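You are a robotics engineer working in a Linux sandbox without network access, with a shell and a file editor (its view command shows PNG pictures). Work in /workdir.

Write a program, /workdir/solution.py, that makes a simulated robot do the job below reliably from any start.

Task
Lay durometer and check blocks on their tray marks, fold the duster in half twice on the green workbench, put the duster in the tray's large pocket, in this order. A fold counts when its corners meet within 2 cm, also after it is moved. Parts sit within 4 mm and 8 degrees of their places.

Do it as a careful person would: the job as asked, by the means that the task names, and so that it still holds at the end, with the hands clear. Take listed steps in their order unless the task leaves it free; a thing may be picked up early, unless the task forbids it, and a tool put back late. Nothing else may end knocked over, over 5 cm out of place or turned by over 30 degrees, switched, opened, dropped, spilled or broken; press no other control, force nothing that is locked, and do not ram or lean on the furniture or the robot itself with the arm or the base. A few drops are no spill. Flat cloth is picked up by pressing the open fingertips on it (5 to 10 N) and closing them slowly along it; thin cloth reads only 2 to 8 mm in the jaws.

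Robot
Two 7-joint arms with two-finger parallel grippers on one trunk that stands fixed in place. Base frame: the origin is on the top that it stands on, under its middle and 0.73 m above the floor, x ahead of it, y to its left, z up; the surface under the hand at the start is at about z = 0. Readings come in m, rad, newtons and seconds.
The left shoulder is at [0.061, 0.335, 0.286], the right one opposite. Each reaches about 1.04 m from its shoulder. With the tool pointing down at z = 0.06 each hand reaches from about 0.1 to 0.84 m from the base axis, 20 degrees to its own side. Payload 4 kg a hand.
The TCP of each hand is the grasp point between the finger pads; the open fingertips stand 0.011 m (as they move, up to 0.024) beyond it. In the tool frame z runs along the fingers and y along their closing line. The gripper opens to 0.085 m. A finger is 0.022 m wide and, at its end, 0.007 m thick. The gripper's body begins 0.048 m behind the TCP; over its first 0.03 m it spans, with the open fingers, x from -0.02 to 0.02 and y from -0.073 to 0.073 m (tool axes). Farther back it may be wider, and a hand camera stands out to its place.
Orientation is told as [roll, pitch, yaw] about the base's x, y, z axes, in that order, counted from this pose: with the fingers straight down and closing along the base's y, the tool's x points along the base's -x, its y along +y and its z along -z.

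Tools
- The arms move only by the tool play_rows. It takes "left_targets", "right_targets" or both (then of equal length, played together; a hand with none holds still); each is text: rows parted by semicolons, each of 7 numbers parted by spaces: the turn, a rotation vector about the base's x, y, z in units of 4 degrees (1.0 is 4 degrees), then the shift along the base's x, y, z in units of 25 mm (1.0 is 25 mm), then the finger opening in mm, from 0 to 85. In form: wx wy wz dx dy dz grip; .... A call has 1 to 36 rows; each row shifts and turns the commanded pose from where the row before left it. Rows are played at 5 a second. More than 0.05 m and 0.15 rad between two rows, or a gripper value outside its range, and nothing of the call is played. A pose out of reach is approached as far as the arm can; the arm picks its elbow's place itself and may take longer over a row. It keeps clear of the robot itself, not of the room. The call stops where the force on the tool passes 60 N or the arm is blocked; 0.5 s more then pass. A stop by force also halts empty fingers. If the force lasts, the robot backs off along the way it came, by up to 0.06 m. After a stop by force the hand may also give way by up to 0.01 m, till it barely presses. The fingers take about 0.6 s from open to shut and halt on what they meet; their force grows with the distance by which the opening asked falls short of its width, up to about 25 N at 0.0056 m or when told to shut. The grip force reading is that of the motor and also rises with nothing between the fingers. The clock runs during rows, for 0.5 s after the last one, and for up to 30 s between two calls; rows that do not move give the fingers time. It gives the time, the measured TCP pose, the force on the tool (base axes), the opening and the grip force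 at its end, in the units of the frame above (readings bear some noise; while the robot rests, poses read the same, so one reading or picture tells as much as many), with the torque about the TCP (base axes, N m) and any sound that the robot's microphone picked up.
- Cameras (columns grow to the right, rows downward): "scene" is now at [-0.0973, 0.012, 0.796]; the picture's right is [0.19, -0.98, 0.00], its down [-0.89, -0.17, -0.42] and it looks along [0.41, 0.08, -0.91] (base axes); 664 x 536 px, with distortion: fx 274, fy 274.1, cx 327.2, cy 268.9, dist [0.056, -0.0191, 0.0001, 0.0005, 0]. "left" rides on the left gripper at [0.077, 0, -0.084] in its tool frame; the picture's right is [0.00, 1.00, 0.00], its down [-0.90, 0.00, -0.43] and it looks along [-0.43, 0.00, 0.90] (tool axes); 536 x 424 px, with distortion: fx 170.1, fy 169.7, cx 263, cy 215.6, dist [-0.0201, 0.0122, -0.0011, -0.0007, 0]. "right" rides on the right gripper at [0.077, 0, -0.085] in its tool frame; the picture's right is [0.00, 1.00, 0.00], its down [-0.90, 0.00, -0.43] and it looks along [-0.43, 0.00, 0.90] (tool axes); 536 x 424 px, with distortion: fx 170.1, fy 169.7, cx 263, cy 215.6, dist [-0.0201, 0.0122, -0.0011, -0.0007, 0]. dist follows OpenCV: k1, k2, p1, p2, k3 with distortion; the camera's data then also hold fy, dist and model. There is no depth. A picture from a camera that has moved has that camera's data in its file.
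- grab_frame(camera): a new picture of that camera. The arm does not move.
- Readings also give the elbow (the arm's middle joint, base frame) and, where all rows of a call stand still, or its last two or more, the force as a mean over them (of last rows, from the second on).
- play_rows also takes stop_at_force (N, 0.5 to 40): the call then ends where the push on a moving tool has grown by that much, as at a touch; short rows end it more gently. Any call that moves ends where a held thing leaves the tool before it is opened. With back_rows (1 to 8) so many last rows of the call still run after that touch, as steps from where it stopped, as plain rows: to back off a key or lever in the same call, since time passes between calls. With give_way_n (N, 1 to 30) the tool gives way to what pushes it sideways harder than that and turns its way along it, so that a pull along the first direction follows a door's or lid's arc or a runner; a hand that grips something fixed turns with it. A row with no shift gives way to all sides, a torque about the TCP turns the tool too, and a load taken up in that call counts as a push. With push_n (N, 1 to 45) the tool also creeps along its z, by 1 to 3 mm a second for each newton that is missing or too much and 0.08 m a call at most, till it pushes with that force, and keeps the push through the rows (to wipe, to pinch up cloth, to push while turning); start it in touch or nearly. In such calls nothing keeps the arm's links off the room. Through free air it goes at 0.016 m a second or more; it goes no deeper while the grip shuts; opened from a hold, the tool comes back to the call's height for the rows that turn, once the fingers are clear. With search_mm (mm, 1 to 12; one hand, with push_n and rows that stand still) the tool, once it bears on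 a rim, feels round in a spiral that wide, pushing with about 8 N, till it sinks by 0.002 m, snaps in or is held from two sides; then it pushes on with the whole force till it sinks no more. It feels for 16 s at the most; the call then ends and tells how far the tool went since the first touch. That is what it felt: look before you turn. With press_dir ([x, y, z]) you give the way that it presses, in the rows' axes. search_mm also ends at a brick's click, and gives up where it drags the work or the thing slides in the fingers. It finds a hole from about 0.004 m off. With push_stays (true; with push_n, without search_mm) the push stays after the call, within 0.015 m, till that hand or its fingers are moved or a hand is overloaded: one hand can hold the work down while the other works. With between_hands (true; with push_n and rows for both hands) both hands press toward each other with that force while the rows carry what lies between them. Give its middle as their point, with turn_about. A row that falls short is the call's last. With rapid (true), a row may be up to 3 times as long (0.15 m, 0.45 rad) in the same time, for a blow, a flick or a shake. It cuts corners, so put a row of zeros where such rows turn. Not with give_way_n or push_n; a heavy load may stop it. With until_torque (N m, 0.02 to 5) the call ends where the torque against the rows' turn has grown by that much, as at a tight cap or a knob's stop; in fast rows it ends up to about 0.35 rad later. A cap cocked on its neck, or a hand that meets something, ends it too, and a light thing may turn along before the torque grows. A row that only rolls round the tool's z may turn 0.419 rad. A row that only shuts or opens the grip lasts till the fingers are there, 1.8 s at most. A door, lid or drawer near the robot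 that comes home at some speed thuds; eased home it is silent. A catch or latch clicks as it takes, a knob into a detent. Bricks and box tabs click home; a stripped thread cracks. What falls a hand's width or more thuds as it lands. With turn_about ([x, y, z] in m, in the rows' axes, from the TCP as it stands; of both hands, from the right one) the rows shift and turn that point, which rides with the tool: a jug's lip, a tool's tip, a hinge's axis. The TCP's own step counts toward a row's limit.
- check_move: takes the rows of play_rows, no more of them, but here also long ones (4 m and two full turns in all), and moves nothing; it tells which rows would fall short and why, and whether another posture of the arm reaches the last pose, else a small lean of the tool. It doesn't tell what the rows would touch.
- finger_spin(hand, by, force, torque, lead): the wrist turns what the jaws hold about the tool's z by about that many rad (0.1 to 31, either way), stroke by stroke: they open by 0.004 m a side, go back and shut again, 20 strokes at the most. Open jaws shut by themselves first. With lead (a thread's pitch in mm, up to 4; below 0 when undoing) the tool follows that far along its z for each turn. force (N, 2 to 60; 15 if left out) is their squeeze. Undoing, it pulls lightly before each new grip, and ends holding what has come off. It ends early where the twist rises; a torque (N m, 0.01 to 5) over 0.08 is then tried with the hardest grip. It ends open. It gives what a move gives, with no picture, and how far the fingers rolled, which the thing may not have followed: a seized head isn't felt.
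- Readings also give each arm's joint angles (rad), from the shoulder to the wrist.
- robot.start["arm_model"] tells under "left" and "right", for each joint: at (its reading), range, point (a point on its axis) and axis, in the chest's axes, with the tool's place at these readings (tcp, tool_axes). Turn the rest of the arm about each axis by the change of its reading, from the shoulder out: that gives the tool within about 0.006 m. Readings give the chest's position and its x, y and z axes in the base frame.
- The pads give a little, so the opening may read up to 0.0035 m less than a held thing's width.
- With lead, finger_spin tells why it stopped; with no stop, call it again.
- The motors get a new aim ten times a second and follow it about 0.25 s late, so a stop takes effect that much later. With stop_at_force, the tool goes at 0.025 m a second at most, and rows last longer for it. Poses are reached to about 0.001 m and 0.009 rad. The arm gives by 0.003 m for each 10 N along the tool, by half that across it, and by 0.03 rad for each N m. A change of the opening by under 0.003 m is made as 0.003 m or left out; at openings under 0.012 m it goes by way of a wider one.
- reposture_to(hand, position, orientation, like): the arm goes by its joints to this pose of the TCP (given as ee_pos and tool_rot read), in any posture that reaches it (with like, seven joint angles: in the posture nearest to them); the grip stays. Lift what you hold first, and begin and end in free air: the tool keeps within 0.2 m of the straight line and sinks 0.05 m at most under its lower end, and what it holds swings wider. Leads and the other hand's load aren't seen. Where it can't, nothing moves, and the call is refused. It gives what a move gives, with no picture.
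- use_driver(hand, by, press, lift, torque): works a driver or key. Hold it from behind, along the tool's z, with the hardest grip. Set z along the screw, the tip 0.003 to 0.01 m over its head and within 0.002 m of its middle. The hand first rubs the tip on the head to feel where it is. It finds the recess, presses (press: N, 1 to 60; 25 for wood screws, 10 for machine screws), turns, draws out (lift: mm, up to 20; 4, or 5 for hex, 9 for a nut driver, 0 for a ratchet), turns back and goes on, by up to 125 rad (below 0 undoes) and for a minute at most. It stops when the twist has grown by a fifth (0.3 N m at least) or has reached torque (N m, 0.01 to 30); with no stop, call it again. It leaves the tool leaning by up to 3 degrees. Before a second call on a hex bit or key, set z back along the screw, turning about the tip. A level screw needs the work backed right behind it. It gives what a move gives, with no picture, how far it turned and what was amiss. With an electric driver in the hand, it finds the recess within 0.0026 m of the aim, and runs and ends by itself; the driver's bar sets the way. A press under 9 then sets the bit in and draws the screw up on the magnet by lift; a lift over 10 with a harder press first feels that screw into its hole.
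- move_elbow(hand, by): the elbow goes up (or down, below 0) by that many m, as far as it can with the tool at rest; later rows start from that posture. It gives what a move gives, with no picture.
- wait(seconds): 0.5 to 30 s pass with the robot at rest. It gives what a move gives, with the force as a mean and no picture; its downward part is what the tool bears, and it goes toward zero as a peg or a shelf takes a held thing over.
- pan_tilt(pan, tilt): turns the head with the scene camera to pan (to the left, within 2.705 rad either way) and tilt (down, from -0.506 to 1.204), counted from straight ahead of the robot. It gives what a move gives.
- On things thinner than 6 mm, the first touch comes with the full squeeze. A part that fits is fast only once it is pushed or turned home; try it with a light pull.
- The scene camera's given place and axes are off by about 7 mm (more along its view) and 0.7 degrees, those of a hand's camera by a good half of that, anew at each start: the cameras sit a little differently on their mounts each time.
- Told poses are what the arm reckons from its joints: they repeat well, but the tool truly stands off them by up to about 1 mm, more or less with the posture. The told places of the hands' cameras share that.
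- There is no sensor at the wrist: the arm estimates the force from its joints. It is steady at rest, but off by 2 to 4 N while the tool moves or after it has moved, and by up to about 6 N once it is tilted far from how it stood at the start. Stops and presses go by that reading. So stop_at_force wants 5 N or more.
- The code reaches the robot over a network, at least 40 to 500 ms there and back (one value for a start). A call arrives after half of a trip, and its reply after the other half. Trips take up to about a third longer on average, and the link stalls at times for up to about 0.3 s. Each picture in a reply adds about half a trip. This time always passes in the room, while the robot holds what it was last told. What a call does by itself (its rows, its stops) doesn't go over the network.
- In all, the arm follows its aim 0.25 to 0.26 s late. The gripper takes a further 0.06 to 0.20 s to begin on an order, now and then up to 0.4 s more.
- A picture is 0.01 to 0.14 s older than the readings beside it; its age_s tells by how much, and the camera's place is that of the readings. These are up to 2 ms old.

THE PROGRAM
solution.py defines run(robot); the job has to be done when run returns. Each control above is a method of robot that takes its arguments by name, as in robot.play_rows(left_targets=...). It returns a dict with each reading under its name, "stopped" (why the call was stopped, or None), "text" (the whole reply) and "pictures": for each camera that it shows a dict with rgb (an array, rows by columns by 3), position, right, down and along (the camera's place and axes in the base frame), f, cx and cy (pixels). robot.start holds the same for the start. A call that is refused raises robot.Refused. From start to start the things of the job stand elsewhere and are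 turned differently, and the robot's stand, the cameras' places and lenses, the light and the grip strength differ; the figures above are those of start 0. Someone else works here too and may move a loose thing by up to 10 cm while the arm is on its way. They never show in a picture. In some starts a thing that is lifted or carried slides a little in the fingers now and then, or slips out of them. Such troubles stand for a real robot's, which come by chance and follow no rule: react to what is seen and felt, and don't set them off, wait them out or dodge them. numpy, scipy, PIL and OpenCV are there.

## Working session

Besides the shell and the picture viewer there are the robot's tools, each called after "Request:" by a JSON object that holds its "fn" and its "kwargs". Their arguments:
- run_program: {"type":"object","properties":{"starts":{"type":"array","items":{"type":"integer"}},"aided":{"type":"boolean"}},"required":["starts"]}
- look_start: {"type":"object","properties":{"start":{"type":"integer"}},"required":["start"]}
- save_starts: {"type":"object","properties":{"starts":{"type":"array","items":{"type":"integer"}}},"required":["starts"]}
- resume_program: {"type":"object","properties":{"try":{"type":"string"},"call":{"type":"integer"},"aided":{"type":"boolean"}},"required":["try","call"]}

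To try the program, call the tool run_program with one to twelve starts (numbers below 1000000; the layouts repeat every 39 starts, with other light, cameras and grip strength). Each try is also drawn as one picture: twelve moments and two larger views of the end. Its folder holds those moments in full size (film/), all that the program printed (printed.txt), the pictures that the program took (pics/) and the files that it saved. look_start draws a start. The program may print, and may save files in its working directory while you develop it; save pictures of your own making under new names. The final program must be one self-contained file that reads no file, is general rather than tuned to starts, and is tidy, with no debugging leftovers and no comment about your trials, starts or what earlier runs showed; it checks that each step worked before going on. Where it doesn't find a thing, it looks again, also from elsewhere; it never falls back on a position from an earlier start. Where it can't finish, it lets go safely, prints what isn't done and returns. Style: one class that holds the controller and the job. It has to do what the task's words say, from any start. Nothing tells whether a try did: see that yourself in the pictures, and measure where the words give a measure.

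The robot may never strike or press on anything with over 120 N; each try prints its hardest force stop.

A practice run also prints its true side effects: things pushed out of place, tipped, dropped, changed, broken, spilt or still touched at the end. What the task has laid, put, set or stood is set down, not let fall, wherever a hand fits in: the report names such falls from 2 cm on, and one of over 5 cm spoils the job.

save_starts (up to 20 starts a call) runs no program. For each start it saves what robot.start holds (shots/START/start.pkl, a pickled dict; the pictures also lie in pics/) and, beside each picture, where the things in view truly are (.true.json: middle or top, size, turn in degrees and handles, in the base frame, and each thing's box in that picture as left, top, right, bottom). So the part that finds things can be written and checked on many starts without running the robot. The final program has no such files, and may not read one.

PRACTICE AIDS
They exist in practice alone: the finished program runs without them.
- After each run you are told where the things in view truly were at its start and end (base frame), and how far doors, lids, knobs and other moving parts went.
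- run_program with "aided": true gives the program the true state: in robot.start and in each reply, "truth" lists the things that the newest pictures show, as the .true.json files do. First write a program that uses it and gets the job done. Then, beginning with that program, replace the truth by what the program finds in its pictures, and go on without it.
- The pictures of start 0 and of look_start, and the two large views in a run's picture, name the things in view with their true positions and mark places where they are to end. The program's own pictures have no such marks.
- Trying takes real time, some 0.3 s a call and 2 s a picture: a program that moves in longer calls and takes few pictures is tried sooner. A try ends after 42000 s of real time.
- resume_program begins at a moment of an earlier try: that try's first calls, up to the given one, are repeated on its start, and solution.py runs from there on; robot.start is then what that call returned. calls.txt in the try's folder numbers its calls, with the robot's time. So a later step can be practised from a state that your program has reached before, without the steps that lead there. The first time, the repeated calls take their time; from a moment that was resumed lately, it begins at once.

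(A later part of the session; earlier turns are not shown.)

```bash
cd /workdir; cat src/e_parts.py
```

```text
    def survey(self):
        """Finds the bench, the tray, the duster and, roughly, the parts."""
        views = {camera: self.view(camera, picture, self.gains[camera]) for camera, picture in self.robot.start["pictures"].items()}
        view = views.pop("scene")
        self.find_bench(view)
        self.find_far_edge(views.values())
        self.find_marks(view)
        self.find_heap(view)
        for name in SHAPES:
            for point in self.candidates(view, name)[:1]:
                self.places[name] = Place(point, 0.0, 0.0)

    def views(self, hand, points):
        """Pictures of the bench, from the head and then from the hand above each of the points."""
        yield self.look("scene")
        for point in points:
            yield self.look_at(hand, point, 0.24, ahead=0.03)
            yield self.look("scene")

    def find_marks(self, view):
        if not self.find_tray(view):
            points = [SHOULDER["left"][:2] + 0.4 * towards(angle) for angle in (-0.2, -0.8, 0.3)]
            if not any(self.find_tray(view) for view in self.views("left", points)):
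                raise Setback("the tray was not found")

    # ----------------------------------------------------------------- parts

    def search(self, name):
        """Finds a part and measures it from close by."""
        points = [SHOULDER["right"][:2] + r * towards(angle) for r, angle in
                  ((0.25, -0.6), (0.4, 0.0), (0.3, 0.9), (0.58, 0.8), (0.42, -0.5))]
        tried = []
        for view in self.views("right", points):
            self.find_heap(view)
            for point in self.candidates(view, name)[:2]:
                earlier = sum(distance(point, other) < 0.03 for other in tried)
                if earlier < 3:
                    tried.append(point)
                    hand = self.nearest_hand(point)
                    yaw = self.easy_yaw(hand, point) + 1.2 * (-1) ** earlier if earlier else None
                    place = self.measure(hand, name, Place(point, 0.0, self.support(point)), yaw)
                    if place:
                        return place
        place = self.measure("left", name, Place(self.in_tray(MARKS[name]), 0.0, FOAM))
        if place is None:
            raise Setback("it was not found")
        return place

    def nearest_hand(self, point):
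        return "left" if self.radius("left", point) < 0.6 else "right"

    def measure(self, hand, name, place, yaw=None):
        """The part's place as seen from right above it, followed if it has moved."""
        for _ in range(3):
            self.sight = self.look_at(hand, place.point, place.base + 0.085, yaw)
            seen = self.part(self.sight, name, place)
            if seen is None or outside(seen.point, self.bench) > 0:
                return None
            settled = distance(seen.point, place.point) < 0.025 and self.support(seen.point) == seen.base
            place = self.places[name] = seen._replace(base=self.support(seen.point))
            if settled:
                return place
        return None

    def grasp_pose(self, place, grasp):
        """Where the TCP is when the fingers hold the part."""
        shape = place.shape
        tilt = grasp.pitch * normal(towards(grasp.yaw))
        height = (shape.grip_height if grasp.final else 0.004) + 0.011 * abs(math.sin(grasp.pitch))
        middle = at(place.point + shape.grip_along * towards(place.angle), place.base + height + 0.005)
        return middle - attitude(grasp.yaw, tilt)[:, 2] * (tip_depth(1000 * grasp.width) - 0.005), tilt

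    def grasps(self, name, place):
        """The ways to take the part, best first. A final one lets the left hand lay it on its mark."""
        shape = place.shape
        plan = plan_view(self.sight, place.point, 0.06, place.base + 0.015, 0.001)
        things = coloured(plan, "orange", *(BLOCKS if name == "durometer" else ("teal", *set(BLOCKS) - {name})))
        for wall, middle in ((self.tray_outline(), -0.004), (self.pocket_outline(), 0.004)):
            things |= np.abs(outside(plan.grid, wall) - middle) < 0.006
        middle, options = place.point + shape.grip_along * towards(place.angle), []
        for hand in HANDS:
            for quarter in range(0, 4, 2 if name == "durometer" else 1):
                yaw = self.yaw_for(hand, middle, place.angle + quarter * PI / 2, 2 * PI)
                width, local = shape.length if quarter % 2 else shape.width, np.abs((plan.grid - middle) @ frame(yaw).T)
                crowded = things[(local[..., 0] < 0.014) & (np.abs(local[..., 1] - width / 2 - 0.011) < 0.008)].mean()
                axis = normal(towards(yaw))
                pitch = max((self.lean(hand, at(middle, z), axis) @ axis for z in (0.03, 0.09)), key=abs)
                pitch = min(pitch, STEEPEST - shape.tipping * (width == shape.width))
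                final = hand == "left" and pitch == 0 and quarter % 2 == 0 and not shape.tipping and place.base < FOAM
                cost = 2 * abs(pitch) + (0.4 * quarter if final else 1.0) + 6 * crowded
                cost += 1.5 * (width != shape.width) + shape.tipping * (quarter > 0)
                cost += 100 * self.strain(hand, at(middle, 0.03), pitch * axis) + 0.05 * abs(yaw - self.pose(hand)[3])
                cost += 3 * max(0.0, abs(yaw - self.easy_yaw(hand, middle)) - 2.2)
                cost += 3 * (distance(middle, SHOULDER[HANDS[hand == "left"]]) < 0.22)
                options.append((cost, Grasp(hand, yaw, pitch, width, final)))
        return [grasp for _, grasp in sorted(options)]

    def pick(self, name, place, choice):
        """Takes the part and lifts it a little."""
        for _ in range(3):
            grasp = self.grasps(name, place)[choice]
            hand, before = grasp.hand, place
            place = self.measure(hand, name, place, grasp.yaw)
            if place is None:
                raise Setback("it was lost from sight")
            change = wrap(place.angle - before.angle)
            if distance(place.point, before.point) < 0.012 and abs(change) < 0.2 and place.shape == before.shape:
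                break
        else:
            raise Setback("it does not lie still")
        grasp = grasp._replace(yaw=grasp.yaw + change)
        goal, tilt = self.grasp_pose(place, grasp)
        opening = 1000 * grasp.width + (16 if hand in self.calibrated else 26)
        if not self.move({hand: [way(goal + 0.05 * UP, grasp.yaw, opening, tilt), way(goal + 0.024 * UP, tilt=tilt)]}):
            raise Setback("the hand does not get to it")
        if not self.move({hand: way(goal, tilt=tilt)}, stop_at_force=12):
            raise Setback("the fingers met something")
        self.move({hand: way(grip=0)})
        pose = self.pose(hand)
        offset = np.array([(place.point - pose[:2]) @ towards(pose[3]), place.base - pose[2]])
        hold = Hold(hand, name, place.shape, grasp.width, grasp.pitch, offset, wrap(round((place.angle - grasp.yaw) / (PI / 2)) * PI / 2))
        self.check_hold(hold)
        self.hold = hold
        self.move({hand: way(pose[:3] + 0.03 * UP, tilt=tilt)}, step=0.02)
        self.check_hold(hold)
        return hold, grasp.final

    def holds(self, hold):
        return abs(self.width(hold.hand) - hold.width) < 0.004

    def check_hold(self, hold):
        if not self.holds(hold):
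            raise Setback("it is not in the fingers")

    def held_at(self, hold, point, base, yaw):
        """The waypoint that brings the held part's underside to this point and height."""
        return way(at(point - hold.offset[0] * towards(yaw), base - hold.offset[1]), yaw, None, hold.pitch * normal(towards(yaw)))

    def route(self, hand, start, goal, margin):
        """The corners of a short way that does not lead over the duster, and the way's cost."""
        vias = np.stack(np.meshgrid(np.arange(0.14, 0.6, 0.03), np.arange(-0.5, 0.5, 0.03)), -1).reshape(-1, 2)
        vias = np.vstack([(start + goal) / 2, vias[outside(vias, self.bench) < -0.04]])
        parts = np.linspace(0, 1, 12)[:, None, None]
        points = np.concatenate([start + parts * (vias - start), vias + parts * (goal - vias)])
        radii = self.radius(hand, points)
        inner, outer = min(0.28, *self.radius(hand, [start, goal])), max(0.66, *self.radius(hand, [start, goal]))
        barred = (radii < inner - 0.005) | (radii > outer + 0.005) | (distance(points, POSTS[0]) < 0.16)
        over = np.clip(margin - outside(points, self.heap), 0, None).max(0) if self.heap is not None else 0 * vias[:, 0]
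        costs = distance(start, vias) + distance(vias, goal) + 10 * barred.any(0) + 10 * np.minimum(over, 0.06)
        best = np.argmin(costs)
        return vias[best], over[best] > 0.01, costs[best]

    def carry(self, hold, goal, yaw):
        """Carries the held part low over the bench."""
        hand, now = hold.hand, self.pose(hold.hand)
        start = now[:2] + hold.offset[0] * towards(now[3])
        via, over_heap, _ = self.route(hand, start, goal, hold.shape.radius + 0.015)
        share = distance(start, via) / max(distance(start, via) + distance(via, goal), 1e-6)
        middle = self.easy_yaw(hand, via) + (1 - share) * self.twist(hand) + share * (yaw - self.easy_yaw(hand, goal))
        stations = [(start, now[3])] + self.line(hand, start, via, now[3], middle) + self.line(hand, via, goal, middle, yaw)
        path = []
        for point, turn in stations[:-1]:
            position, _, _, tilt = self.held_at(hold, point, 0.085 if over_heap else CARRY, turn)
            path.append(way(position, turn, None, tilt if self.strain(hand, position, tilt) == 0 else None))
        arrived = self.move({hand: path + [self.held_at(hold, goal, CARRY, yaw)]}, step=0.04, hold=1)
        self.check_hold(hold)
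        if not arrived:
            raise Setback("the hand did not get there")

    def free_spot(self, hold, for_hand):
        """A clear spot on the bench that both hands reach, and the yaw to set the part down with."""
        size, start = hold.shape.radius, self.position(hold.hand)[:2]
        spots = np.stack(np.meshgrid(np.arange(0.16, 0.56, 0.03), np.arange(-0.33, 0.4, 0.03)), -1).reshape(-1, 2)
        room = [outside(spots, self.tray_outline()) - 0.03, -outside(spots, self.bench) - 0.025]
        room += [distance(spots, post) - 0.15 for post in POSTS]
        room += [distance(spots, place.point) - SHAPES[name].radius - 0.025 for name, place in self.places.items() if name != hold.name]
        room += [outside(spots, self.heap) - 0.025] if self.heap is not None else []
        costs = 30 * np.clip(size - np.min(room, axis=0), 0, None) + distance(spots, start)
        for hand, reach in ((hold.hand, 0.63), (for_hand, 0.58)):
            costs += 20 * np.clip(np.abs(self.radius(hand, spots) - (reach + 0.3) / 2) - (reach - 0.3) / 2, 0, None)
        spot = min(spots[np.argsort(costs)[:25]], key=lambda spot: costs[distance(spots, spot).argmin()]
                   + self.route(hold.hand, start, spot, size + 0.015)[2] - distance(spot, start)
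                   + self.route(for_hand, spot, self.in_tray(MARKS[hold.name]), size + 0.015)[2])

        def bother(yaw):
            position, _, _, tilt = self.held_at(hold, spot, 0.02, yaw)
            awkward = abs(wrap(yaw + hold.turn - self.easy_yaw(for_hand, spot)))
            return abs(yaw - self.pose(hold.hand)[3]) + 5 * max(0.0, awkward - 1.6) + 200 * self.strain(hold.hand, position, tilt)

        return spot, min(self.easy_yaw(hold.hand, spot) + np.linspace(-2.2, 2.2, 45), key=bother)

    def lower(self, hold, point, base, yaw):
        """Lowers the held part until it bears on something, and tells at what height that was."""
        self.move({hold.hand: self.held_at(hold, point, base + 0.014, yaw)}, hold=1)
        self.check_hold(hold)
        self.move({hold.hand: self.held_at(hold, point, base - 0.002, yaw)}, stop_at_force=8, step=0.003)
        return self.position(hold.hand)[2] + hold.offset[1]

    def let_go(self, hand):
        pose, self.hold = self.pose(hand), None
        opening = min(85.0, max(20.0, 1000 * self.width(hand) + 11))
        self.move({hand: [way(grip=opening), way(pose[:3] + 0.05 * UP, tilt=pose[4:])]}, step=0.03)

    def hand_over(self, hold):
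        """Sets the part down where the left hand can take it. A tumbled block is tipped onto its next face."""
        tipped, tipping = hold, hold.shape.tipping * (hold.width == hold.shape.width)
        if tipping:
            middle = frame(tipping) @ (hold.offset + (0.0, hold.shape.height / 2))
            tipped = hold._replace(pitch=hold.pitch + tipping, offset=middle - (0.0, 0.0175))
        spot, yaw = self.free_spot(tipped, "left")
        self.carry(hold, spot, yaw)
        self.lower(tipped, spot, 0.0, yaw)
        self.let_go(hold.hand)
        self.places[hold.name] = Place(spot, yaw + hold.turn * (not tipping), 0.0, hold.shape)

    def insert(self, hold, feel):
        """Lays the held part into the recess of its mark."""
        hand, name = hold.hand, hold.name
        for _ in range(3):
            point = self.in_tray(MARKS[name])
            yaw = self.yaw_for(hand, point, self.tray.angle - hold.turn, 2 * PI)
            self.carry(hold, point + (CAMERA_OFFSET + hold.offset[0]) * towards(yaw), yaw)
            view = self.look(hand)
            mark = self.mark(view, name, point)
            if mark is None:
                self.find_marks(self.look("scene"))
                continue
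            self.note_mark(name, mark)
            if distance(mark.point, point) < 0.02:
                break
        else:
            raise Setback("its mark was not found")
        yaw += wrap(mark.angle - hold.turn - yaw)
        self.move({hand: self.held_at(hold, mark.point, CARRY, yaw)})
        base = self.lower(hold, mark.point, RECESS_FLOOR, yaw)
        if base > RECESS_FLOOR + 0.004 and feel:
            self.move({hand: way()}, push_n=10, search_mm=5)
            base = self.position(hand)[2] + hold.offset[1]
        if base > RECESS_FLOOR + 0.004:
            raise Setback("it does not go into its recess")
        self.let_go(hand)
        self.places[name] = mark

    def seated(self, name):
        """Whether the part lies on the floor of its recess."""
        mark = self.places[name]
        place = self.part(self.look_at("left", mark.point, mark.base + 0.085, self.yaw_for("left", mark.point, mark.angle)), name, mark)
        return (place is not None and place.shape == SHAPES[name]
                and distance(place.point, mark.point) < 0.003 and abs(wrap(place.angle - mark.angle)) < 0.1)

    def find_tray_by_parts(self):
        """Finds the tray anew, by the parts that lie in it."""
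        point = self.in_tray(MARKS["yellow"])
        view = self.look_at("left", point, 0.13, self.yaw_for("left", point, self.tray.angle + PI / 2))
        places = {name: self.part(view, name, Place(self.in_tray(MARKS[name]), 0.0, RECESS_FLOOR)) for name in ("durometer", "blue")}
        if all(places.values()):
            row = places["blue"].point - places["durometer"].point
            if abs(np.linalg.norm(row) - distance(MARKS["blue"], MARKS["durometer"])) < 0.006:
                self.note_mark("blue", Place(places["blue"].point, heading(row), RECESS_FLOOR))

    def lay(self, name):
        """Takes one part to its mark."""
        place, insertions, mishaps = None, 0, 0
        for _ in range(16):
            try:
                place = place or self.search(name)
                handy = name == BLOCKS[-1] or name in BLOCKS and 0.3 < self.radius("right", place.point) < 0.56
                if handy and "right" not in self.calibrated and mishaps < 2 and not place.shape.tipping:
                    self.calibrate("right", place.point, place.base + BLOCK.height)
                hold, final = self.pick(name, place, mishaps // 2 % 3)
                if not final:
                    self.hand_over(hold)
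                    place, mishaps = self.places[name], 0
                    continue
                insertions += 1
                self.insert(hold, feel=insertions > 1)
                if self.seated(name):
                    return
                raise Setback("it does not sit in its recess")
            except TROUBLES as setback:
                print("%s: %s" % (name, setback))
                mishaps += self.hold is None
                place = self.places[name] if self.recover() else None
        raise Setback("the %s is not on its mark" % name)

    def recover(self):
        """Frees the fingers. True if they held a part, which now stands on the bench."""
        hold = self.hold
        if hold and self.holds(hold):
            try:
                self.hand_over(hold)
                return True
            except Setback:
                pose = self.pose(hold.hand)
                if self.holds(hold):
                    self.move({hold.hand: way(at(pose, -hold.offset[1]), tilt=pose[4:])}, stop_at_force=8)
        for hand in HANDS:
            if self.position(hand)[2] < 0.07 or self.grip[hand] == 0:
                self.let_go(hand)
        return False

    def lay_parts(self):
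        for _ in range(3):
            self.calibrate("left", self.in_tray(MARKS["red"]), RECESS_FLOOR)
            if "left" in self.calibrated:
                break
            self.find_marks(self.look("left"))
        self.find_tray(self.look("left"))
        for name in SHAPES:
            self.lay(name)
```

```bash
cd /workdir; cat src/f_cloth.py src/g_unfold.py
```

```text
    # ----------------------------------------------------- seeing the duster

    def outlines(self, view, near, reach, step):
        """The points along the edge of each piece of the duster that shows on the bench, in order; the largest piece first."""
        plan = plan_view(view, near, reach, 0.001, step)
        tray = np.vstack([self.tray_outline(), along_ray(view, self.tray_outline(), RIM, 0.0)])
        cloth = (plan.rgb[..., 1] < 0.78 * plan.rgb[..., 0]) & (plan.rgb[..., 0] > 0.12) & plan.seen
        cloth &= (outside(plan.grid, tray) > 4 * step) & (outside(plan.grid, self.bench) < 0.1)
        orange = coloured(plan, "orange")
        edges = [contour(plan, patch) for patch in patches(plan, opened(plan, cloth, step), 0.001) if orange[patch].mean() > 0.5]
        if not edges:
            raise Setback("it is not in sight")
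        return edges

    def outline(self, view, near, reach, step):
        return self.outlines(view, near, reach, step)[0]

    def outline_in_tray(self, view):
        """The outline of the duster where it lies on the tray's wood, which is less pure in colour. None if it doesn't."""
        plan = plan_view(view, self.in_tray(POCKET), 0.2, 0.015, 0.0015)
        red, green, blue = np.moveaxis(cv2.blur(plan.rgb, (3, 3)), -1, 0)
        cloth = opened(plan, (blue < 0.32 * red) & (green < 0.78 * red) & (red > 0.5), 0.003)
        for patch in patches(plan, opened(plan, closed(plan, cloth, 0.006), 0.009), 0.004):
            if outside(plan.grid[patch], self.pocket_outline()).min() < -0.06:
                return contour(plan, patch)
        return None

    def whole_outline(self):
        return self.outline(self.look("scene"), (0.35, self.bench[:, 1].mean()), (0.36, 0.62), 0.003)

    def sheet(self, near, height=0.29):
        """The duster as the right hand sees it from above."""
        for _ in range(3):
            edge = self.outline(self.look_at("right", near, height, PI, 0.057), near, 0.32, 0.0015)
            middle = (edge.min(0) + edge.max(0)) / 2
            if distance(middle, near) < 0.04:
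                break
            near = middle
        return sheet_of(edge)

    def locate(self):
        self.travel(self.parking(*HANDS))
        edge = self.outline_in_tray(self.look("scene"))
        if edge is not None:
            self.fetch(edge)
        return self.sheet(self.whole_outline().mean(0))

    def corner_yaw(self, hand, corner):
        return self.yaw_for(hand, corner.tip, heading(corner.inward) + (PI if hand == "right" else -PI) / 2, 2 * PI)

    def examine(self, guesses):
        """Looks at a corner from right above it with each of the hands."""
        corners = {}
        for _ in range(3):
            self.travel({hand: self.viewpoint(hand, guess.tip, 0.1, self.corner_yaw(hand, guess)) for hand, guess in guesses.items()})
            for hand, guess in guesses.items():
                corner = corner_of(self.outline(self.look(hand), guess.tip, 0.15, 0.001), guess.tip, guess.inward)
                if corner is None:
                    raise Setback("its corner is not where it was expected")
                corners[hand] = corner if corner.inward @ guess.inward > 0.85 else corner._replace(inward=guess.inward)
            guesses = {hand: corners[hand] for hand, guess in guesses.items() if distance(corners[hand].tip, guess.tip) > 0.035}
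            if not guesses:
                return corners
        raise Setback("it does not lie still")

    # --------------------------------------------------- fingers on the cloth

    def jaws(self, hand, pinch, opening, height):
        """The waypoint with the fingertips at this height and the inner finger on its anchor. Wide jaws stay level."""
        axis = normal(towards(pinch.yaw)) if pinch.opening > AJAR else None
        tilt = self.lean(hand, at(pinch.anchor + pinch.outward * pinch.opening / 4000, 0.02), axis)
        axes = attitude(pinch.yaw, tilt)
        height += self.support(pinch.anchor) + np.abs(axes[2, :2]) @ (FINGERTIP + (0.0, opening / 2000))
        tips = at(pinch.anchor + pinch.outward * opening / 2000, height)
        return way(tips - axes[:, 2] * tip_depth(opening), pinch.yaw, opening, tilt)

    def press(self, pinches, above, start=None):
        """Sets the fingertips on the cloth, and tells the heights to aim at for a steady pressure."""
        self.move({hand: [self.jaws(hand, pinch, pinch.opening if start is None else start, height) for height in (above, min(above, 0.01), -0.001)]
                   for hand, pinch in pinches.items()}, step=[0.045, 0.03, 0.006], hold=1)
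        if self.state["stopped"] or any(distance(self.position(hand), self.aim[hand]) > 0.008 for hand in pinches):
            raise Setback("the fingers did not get onto it")
        return {hand: self.position(hand)[2] - self.aim[hand][2] - 0.004 for hand in pinches}

    def gather(self, pinches, heights):
        """Closes the pressing fingers, so that a pleat rises between them."""
        self.move({hand: [self.jaws(hand, pinch, opening, heights[hand]) for opening in np.linspace(pinch.opening, 14, 8)]
                   + [self.jaws(hand, pinch, 0, heights[hand] + 0.001)] for hand, pinch in pinches.items()}, pressing=True, hold=2)

    def has_cloth(self, hand):
        return self.grip[hand] == 0 and self.width(hand) > 0.0007

    def check_cloth(self, *hands):
        if not all(self.has_cloth(hand) for hand in hands):
            raise Setback("it is not in the fingers")

    def take_corners(self, guesses, doubled=False):
        """Pinches a corner with each of the hands. It does so again where the hold is thin, or is of both layers of a doubled duster."""
        styles = dict.fromkeys(guesses, (0.056, NIP))
        for last in (False, True):
            pinches = {hand: Pinch(corner.tip + styles[hand][0] * corner.inward, -corner.inward, self.corner_yaw(hand, corner), styles[hand][1])
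                       for hand, corner in self.examine({hand: guesses[hand] for hand in styles}).items()}
            self.gather(pinches, self.press(pinches, 0.04))
            styles = {hand: (0.064, NIP) for hand in pinches if self.width(hand) < 0.0013}
            styles.update({hand: (0.059, TOP) for hand in pinches if doubled and self.width(hand) > 0.0023})
            if last or not styles:
                break
            self.spread({hand: pinches[hand] for hand in styles})
        self.check_cloth(*guesses)

    def spread(self, pinches):
        """Opens the fingers while they press on the cloth, which smooths the pleat between them, and lifts them."""
        heights = self.press(pinches, 0.002, 0.0)
        count = round(max(pinch.opening for pinch in pinches.values()) / 6)
        self.move({hand: [self.jaws(hand, pinch, opening, heights[hand]) for opening in np.linspace(14, pinch.opening, count)]
                   for hand, pinch in pinches.items()}, pressing=True, hold=2)
        for _ in range(2):
            if self.move({hand: [self.jaws(hand, pinch, pinch.opening, height) for height in (0.012, 0.06)] for hand, pinch in pinches.items()}):
                break

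    def unhand(self, *hands, opening=22.0):
        """Opens the fingers where they are and lifts them off."""
        poses = {hand: self.pose(hand) for hand in hands}
        self.move({hand: [way(grip=opening)] + [way(pose[:3] + rise * UP, tilt=pose[4:]) for rise in (0.003, 0.015, 0.07)]
                   for hand, pose in poses.items()}, step=0.03)

    def fingertips(self, hand):
        pose = self.pose(hand)
        return pose[:3] + attitude(pose[3], pose[4:])[:, 2] * tip_depth(1000 * self.width(hand))

    def held(self, points, height, yaws=None):
        """Waypoints for hands that hold the cloth, with the fingertips over these points."""
        goals = {}
        for hand, point in points.items():
            tilt = self.lean(hand, at(point, height + tip_depth(0)))
            goals[hand] = way(at(point, height) - attitude(0.0, tilt)[:, 2] * tip_depth(0), yaws and yaws[hand], None, tilt)
        return goals

    def convey(self, *stations, step=0.035, hold=0):
        """Takes the cloth through the stations, and checks that it is still held."""
        self.move({hand: [station[hand] for station in stations] for hand in stations[0]}, step=step, hold=hold)
        if self.state["stopped"]:
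            raise Setback("the hands were stopped")
        self.check_cloth(*stations[0])

    def abreast(self, x, y, span):
        return {"left": np.array([x, y + span / 2]), "right": np.array([x, y - span / 2])}

    def span(self):
        return distance(self.fingertips("left"), self.fingertips("right"))

    def tauten(self, most):
        """Draws the hands apart until the cloth between them is taut, and tells at what distance it just hangs slack."""
        apart = at(unit((self.position("left") - self.position("right"))[:2]), 0.0) * (most - self.span()) / 2
        self.move({hand: way(self.position(hand) + sense * apart, tilt=self.pose(hand)[4:]) for hand, sense in zip(HANDS, (1, -1))},
                  step=0.0025, stop_at_force=6)
        self.check_cloth(*HANDS)
        return self.span() - 0.006

    def hang(self, y, span, height, yaws=None):
        """Lifts the duster clear of the bench, with the hands side by side."""
        self.convey(self.held({hand: self.fingertips(hand)[:2] for hand in HANDS}, 0.06), self.held(self.abreast(0.42, y, span), height, yaws))

    def over_edge(self, y, span, length):
        """Stations that draw the hanging duster in over the bench's far edge, so that no corner tucks itself under."""
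        return [self.held(self.abreast(self.far_edge + ahead, y, span), height)
                for ahead, height in ((0.05, length + 0.05), (0.05, 0.8 * length - 0.01), (-0.07, 0.55 * length))]

    def put_down(self):
        """Lays whatever the hands still hold of the duster on the bench, and frees them."""
        holders = [hand for hand in HANDS if self.has_cloth(hand)]
        idle = [hand for hand in HANDS if hand not in holders]
        if idle:
            self.unhand(*idle, opening=50.0)
            self.travel(self.parking(*idle))
        if holders:
            points = self.abreast(0.32, self.workplace(), min(self.span() - 0.02, 0.24) if len(holders) == 2 else 0.0)
            points = {hand: points[hand] for hand in holders}
            height = max(self.fingertips(hand)[2] for hand in holders)
            stations = [self.held({hand: point + (ahead, 0.0) for hand, point in points.items()}, z) for ahead, z in ((0.08, max(height, 0.1)), (0.0, 0.02))]
            self.move({hand: [station[hand] for station in stations] for hand in holders}, step=0.035)
            self.unhand(*holders, opening=50.0)

    # ------------------------------------------------------------- unfolding

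    def tray_side(self):
        return self.tray_outline()[:, 1].min()

    def workplace(self):
        """The line beside the tray along which the duster is spread and folded."""
        return min(self.tray_side() - 0.205, -0.03)

    def bother(self, hand, spot):
        """How hard it is for the hand to pinch here; from 1 on it can't."""
        return (30 * self.strain(hand, at(spot, 0.02), LEVEL) + (distance(spot, POSTS[0]) < 0.16) + (spot[0] > self.far_edge - 0.035)
                + (outside(spot, self.tray_outline()) < 0.045))

    def fetch(self, edge):
        """Lifts the duster out of the tray's pocket and lays it on the bench."""
        spots = (edge + edge.mean(0)) / 2
        spot = spots[distance(spots, self.in_tray(POCKET)).argmin()]
        pinches = {"left": Pinch(spot, LEVEL, self.yaw_for("left", spot, PI), PLEAT)}
        self.travel({"left": self.jaws("left", pinches["left"], PLEAT, 0.1)})
        self.gather(pinches, self.press(pinches, 0.07))
        self.convey(self.held({"left": spot}, 0.3))
        self.put_down()
        self.travel(self.parking("left"))

    def trail(self, edge, liking):
        """The right hand lifts the heap by the point of its edge that is liked best and drags it out. Gives the corner that trails."""
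        inwards = np.array([unit(edge.mean(0) - point) for point in edge])
        spots = edge + 0.025 * inwards
        best = np.argmax([like - self.bother("right", spot) for like, spot in zip(liking, spots)])
        pinches = {"right": Pinch(spots[best], LEVEL, self.yaw_for("right", spots[best], heading(inwards[best]) + PI / 2), NIP)}
        self.travel({"right": self.jaws("right", pinches["right"], NIP, 0.1), **self.parking("left")})
        self.gather(pinches, self.press(pinches, 0.07))
        start = np.array([0.36, min(self.tray_side() + 0.02, 0.12)])
        end = np.array([0.36, max(start[1] - 0.5, -0.42)])
        yaw = {"right": self.yaw_for("right", start, PI, 2 * PI)}
        self.convey(self.held({"right": spots[best]}, 0.12), self.held({"right": start}, 0.46, yaw), hold=3)
        self.convey(self.held({"right": (start + end) / 2}, 0.25), self.held({"right": end}, 0.02))
        edge = self.whole_outline()
        tip = edge[distance(edge, end).argmax()]
        return Corner(tip, unit(end - tip), 0.0, 0.0)

    def draw_out(self, edge):
        """Drags the heap out, if need be again by its end, until it is long enough for two hands."""
        liking = distance(edge, edge.mean(0))
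        for _ in range(3):
            end = self.trail(edge, liking)
            if distance(end.tip, self.fingertips("right")) > 0.275:
                return end
            self.unhand("right", opening=50.0)
            edge = self.sheet(end.tip + 0.1 * end.inward, 0.22).edge
            liking = -distance(edge, end.tip)
        raise Setback("it does not draw out")

    def drape(self, end):
        """The left hand takes the trailing corner too, and both lay the duster out. The right hand takes the corner that trails then."""
        self.take_corners({"left": end})
        left = np.array([min(self.far_edge - 0.3, 0.25), min(self.tray_side() - 0.07, 0.06)])
        self.hang(left[1] - 0.15, self.span() - 0.01, 0.34)
        span = self.tauten(0.43) - 0.004
        lag = min(0.31 - left[0], span / 2)
        line = unit((lag, -math.sqrt(span ** 2 - lag ** 2)))
        self.convey(*self.over_edge(left[1] - span / 2, span, 0.26), self.held({"left": left, "right": left + span * line}, 0.02))
        self.unhand("right", opening=40.0)
        near = left + 0.18 * (line + normal(line))
        self.travel({"right": self.viewpoint("right", near, 0.22, PI, 0.057)})
        edge = self.outline(self.look("right"), near, 0.3, 0.0015)
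        apex = edge[(edge @ normal(line) - (distance(edge, left) > SIDE - 0.01)).argmax()]
        if distance(apex, left) < 0.2:
            raise Setback("no other corner shows")
        self.take_corners({"right": Corner(apex, -normal(line), 0.0, 0.0)}, doubled=span > 0.355)

    def lay_flat(self, span=None):
        """The hands hold two corners of a side. They hang the duster up and lay it down towards the robot."""
        y, near = self.workplace(), min(self.far_edge - 0.32, 0.25)
        self.hang(y, span or 0.2, 0.35, {hand: self.yaw_for(hand, (0.35, y), sense * PI / 4, 2 * PI) for hand, sense in zip(HANDS, (1, -1))})
        span = span or self.tauten(0.256)
        self.convey(*self.over_edge(y, span, SIDE - 0.035), self.held(self.abreast(near + 0.06, y, span), 0.04),
                    self.held(self.abreast(near, y, span), 0.015))
        self.unhand(*HANDS, opening=30.0)
        return self.sheet(np.array([near + SIDE / 2 - 0.035, y]))

    def best_side(self, edge):
        """The two corners by which the duster is best taken next, if any show."""
        options = []
        for first, second, length in straight_sides(edge):
            corners = dict(zip(HANDS, (first, second) if normal(second.tip - first.tip) @ first.inward < 0 else (second, first)))
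            cost = 10 * second.blunt + 3 * (SIDE - length)
            for hand, corner in corners.items():
                twist = abs(self.corner_yaw(hand, corner) - self.easy_yaw(hand, corner.tip))
                cost += 2 * self.bother(hand, corner.tip + 0.04 * corner.inward) + 0.1 * twist + (twist > 2.2)
            options.append((cost + 2 * (corners["left"].tip[1] < corners["right"].tip[1]), corners))
        cost, corners = min(options, key=lambda option: option[0], default=(np.inf, None))
        return corners if cost < 1.4 else None

    def wipe(self, corner, middle):
        """Unrolls a turned-up corner: one hand strokes it outwards while the other holds the duster down."""
        hand, other = HANDS if corner.tip[1] > middle[1] else HANDS[::-1]
        spot, start = middle + 0.06 * corner.inward + (0.0, 0.05 if other == "left" else -0.05), np.clip(2 * corner.blunt + 0.04, 0.11, 0.16)
        pin = Pinch(spot, LEVEL, self.yaw_for(other, spot, PI, 2 * PI), 40.0)
        stroke = Pinch(corner.tip + start * corner.inward, LEVEL, self.yaw_for(hand, corner.tip, heading(corner.inward) + PI / 2), AJAR)
        self.travel({hand: self.jaws(hand, stroke, AJAR, 0.07), other: self.jaws(other, pin, pin.opening, 0.07)})
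        heights = self.press({hand: stroke, other: pin}, 0.04)
        path = [self.jaws(hand, stroke._replace(anchor=corner.tip + inside * corner.inward), AJAR, heights[hand] + lift)
                for inside, lift in [(inside, 0.003) for inside in np.linspace(start, -0.01, 4)] + [(-0.025, 0.06)]]
        self.move({hand: path, other: [self.jaws(other, pin, pin.opening, heights[other] - 0.002)]}, step=0.015, pressing=True)
        self.move({other: self.jaws(other, pin, pin.opening, 0.06)}, step=0.03)

    def smooth(self, sheet):
        """Wipes the blunt corners of a duster that is nearly spread."""
        for most in (0.012, 0.016, 0.016):
            square = full_size(sheet)
            blunt = [corner for corner in square.corners if corner.blunt > most]
            if not blunt or share(sheet.edge) < 0.72:
                break
            for corner in blunt:
                self.wipe(corner, square.middle)
            before, sheet = sheet, self.sheet(square.middle)
            if share(sheet.edge) < share(before.edge) + 0.005:
                break
        return sheet

    def spread_out(self):
        """Gets the duster to lie flat and square, with four pointed corners."""
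        sheet, turns = None, 0
        for _ in range(12):
            try:
                sheet = self.smooth(sheet or self.locate())
                square = full_size(sheet)
                if share(sheet.edge) > 0.88 and abs(sheet.angle) < 0.3 and max(corner.blunt for corner in square.corners) < 0.016:
                    return square
                corners = self.best_side(sheet.edge) if share(sheet.edge) > 0.42 + 0.15 * min(turns, 3) else None
                if corners:
                    self.take_corners(corners, doubled=share(sheet.edge) < 0.6)
                    sheet, turns = self.lay_flat(min(self.span() - 0.003, 0.25) if self.span() > 0.24 else None), turns + 1
                else:
                    self.drape(self.draw_out(sheet.edge))
                    sheet, turns = self.lay_flat(), 0
            except TROUBLES as setback:
                print("duster: %s" % setback)
                self.put_down()
                sheet = None
        raise Setback("the duster is not spread out")
```

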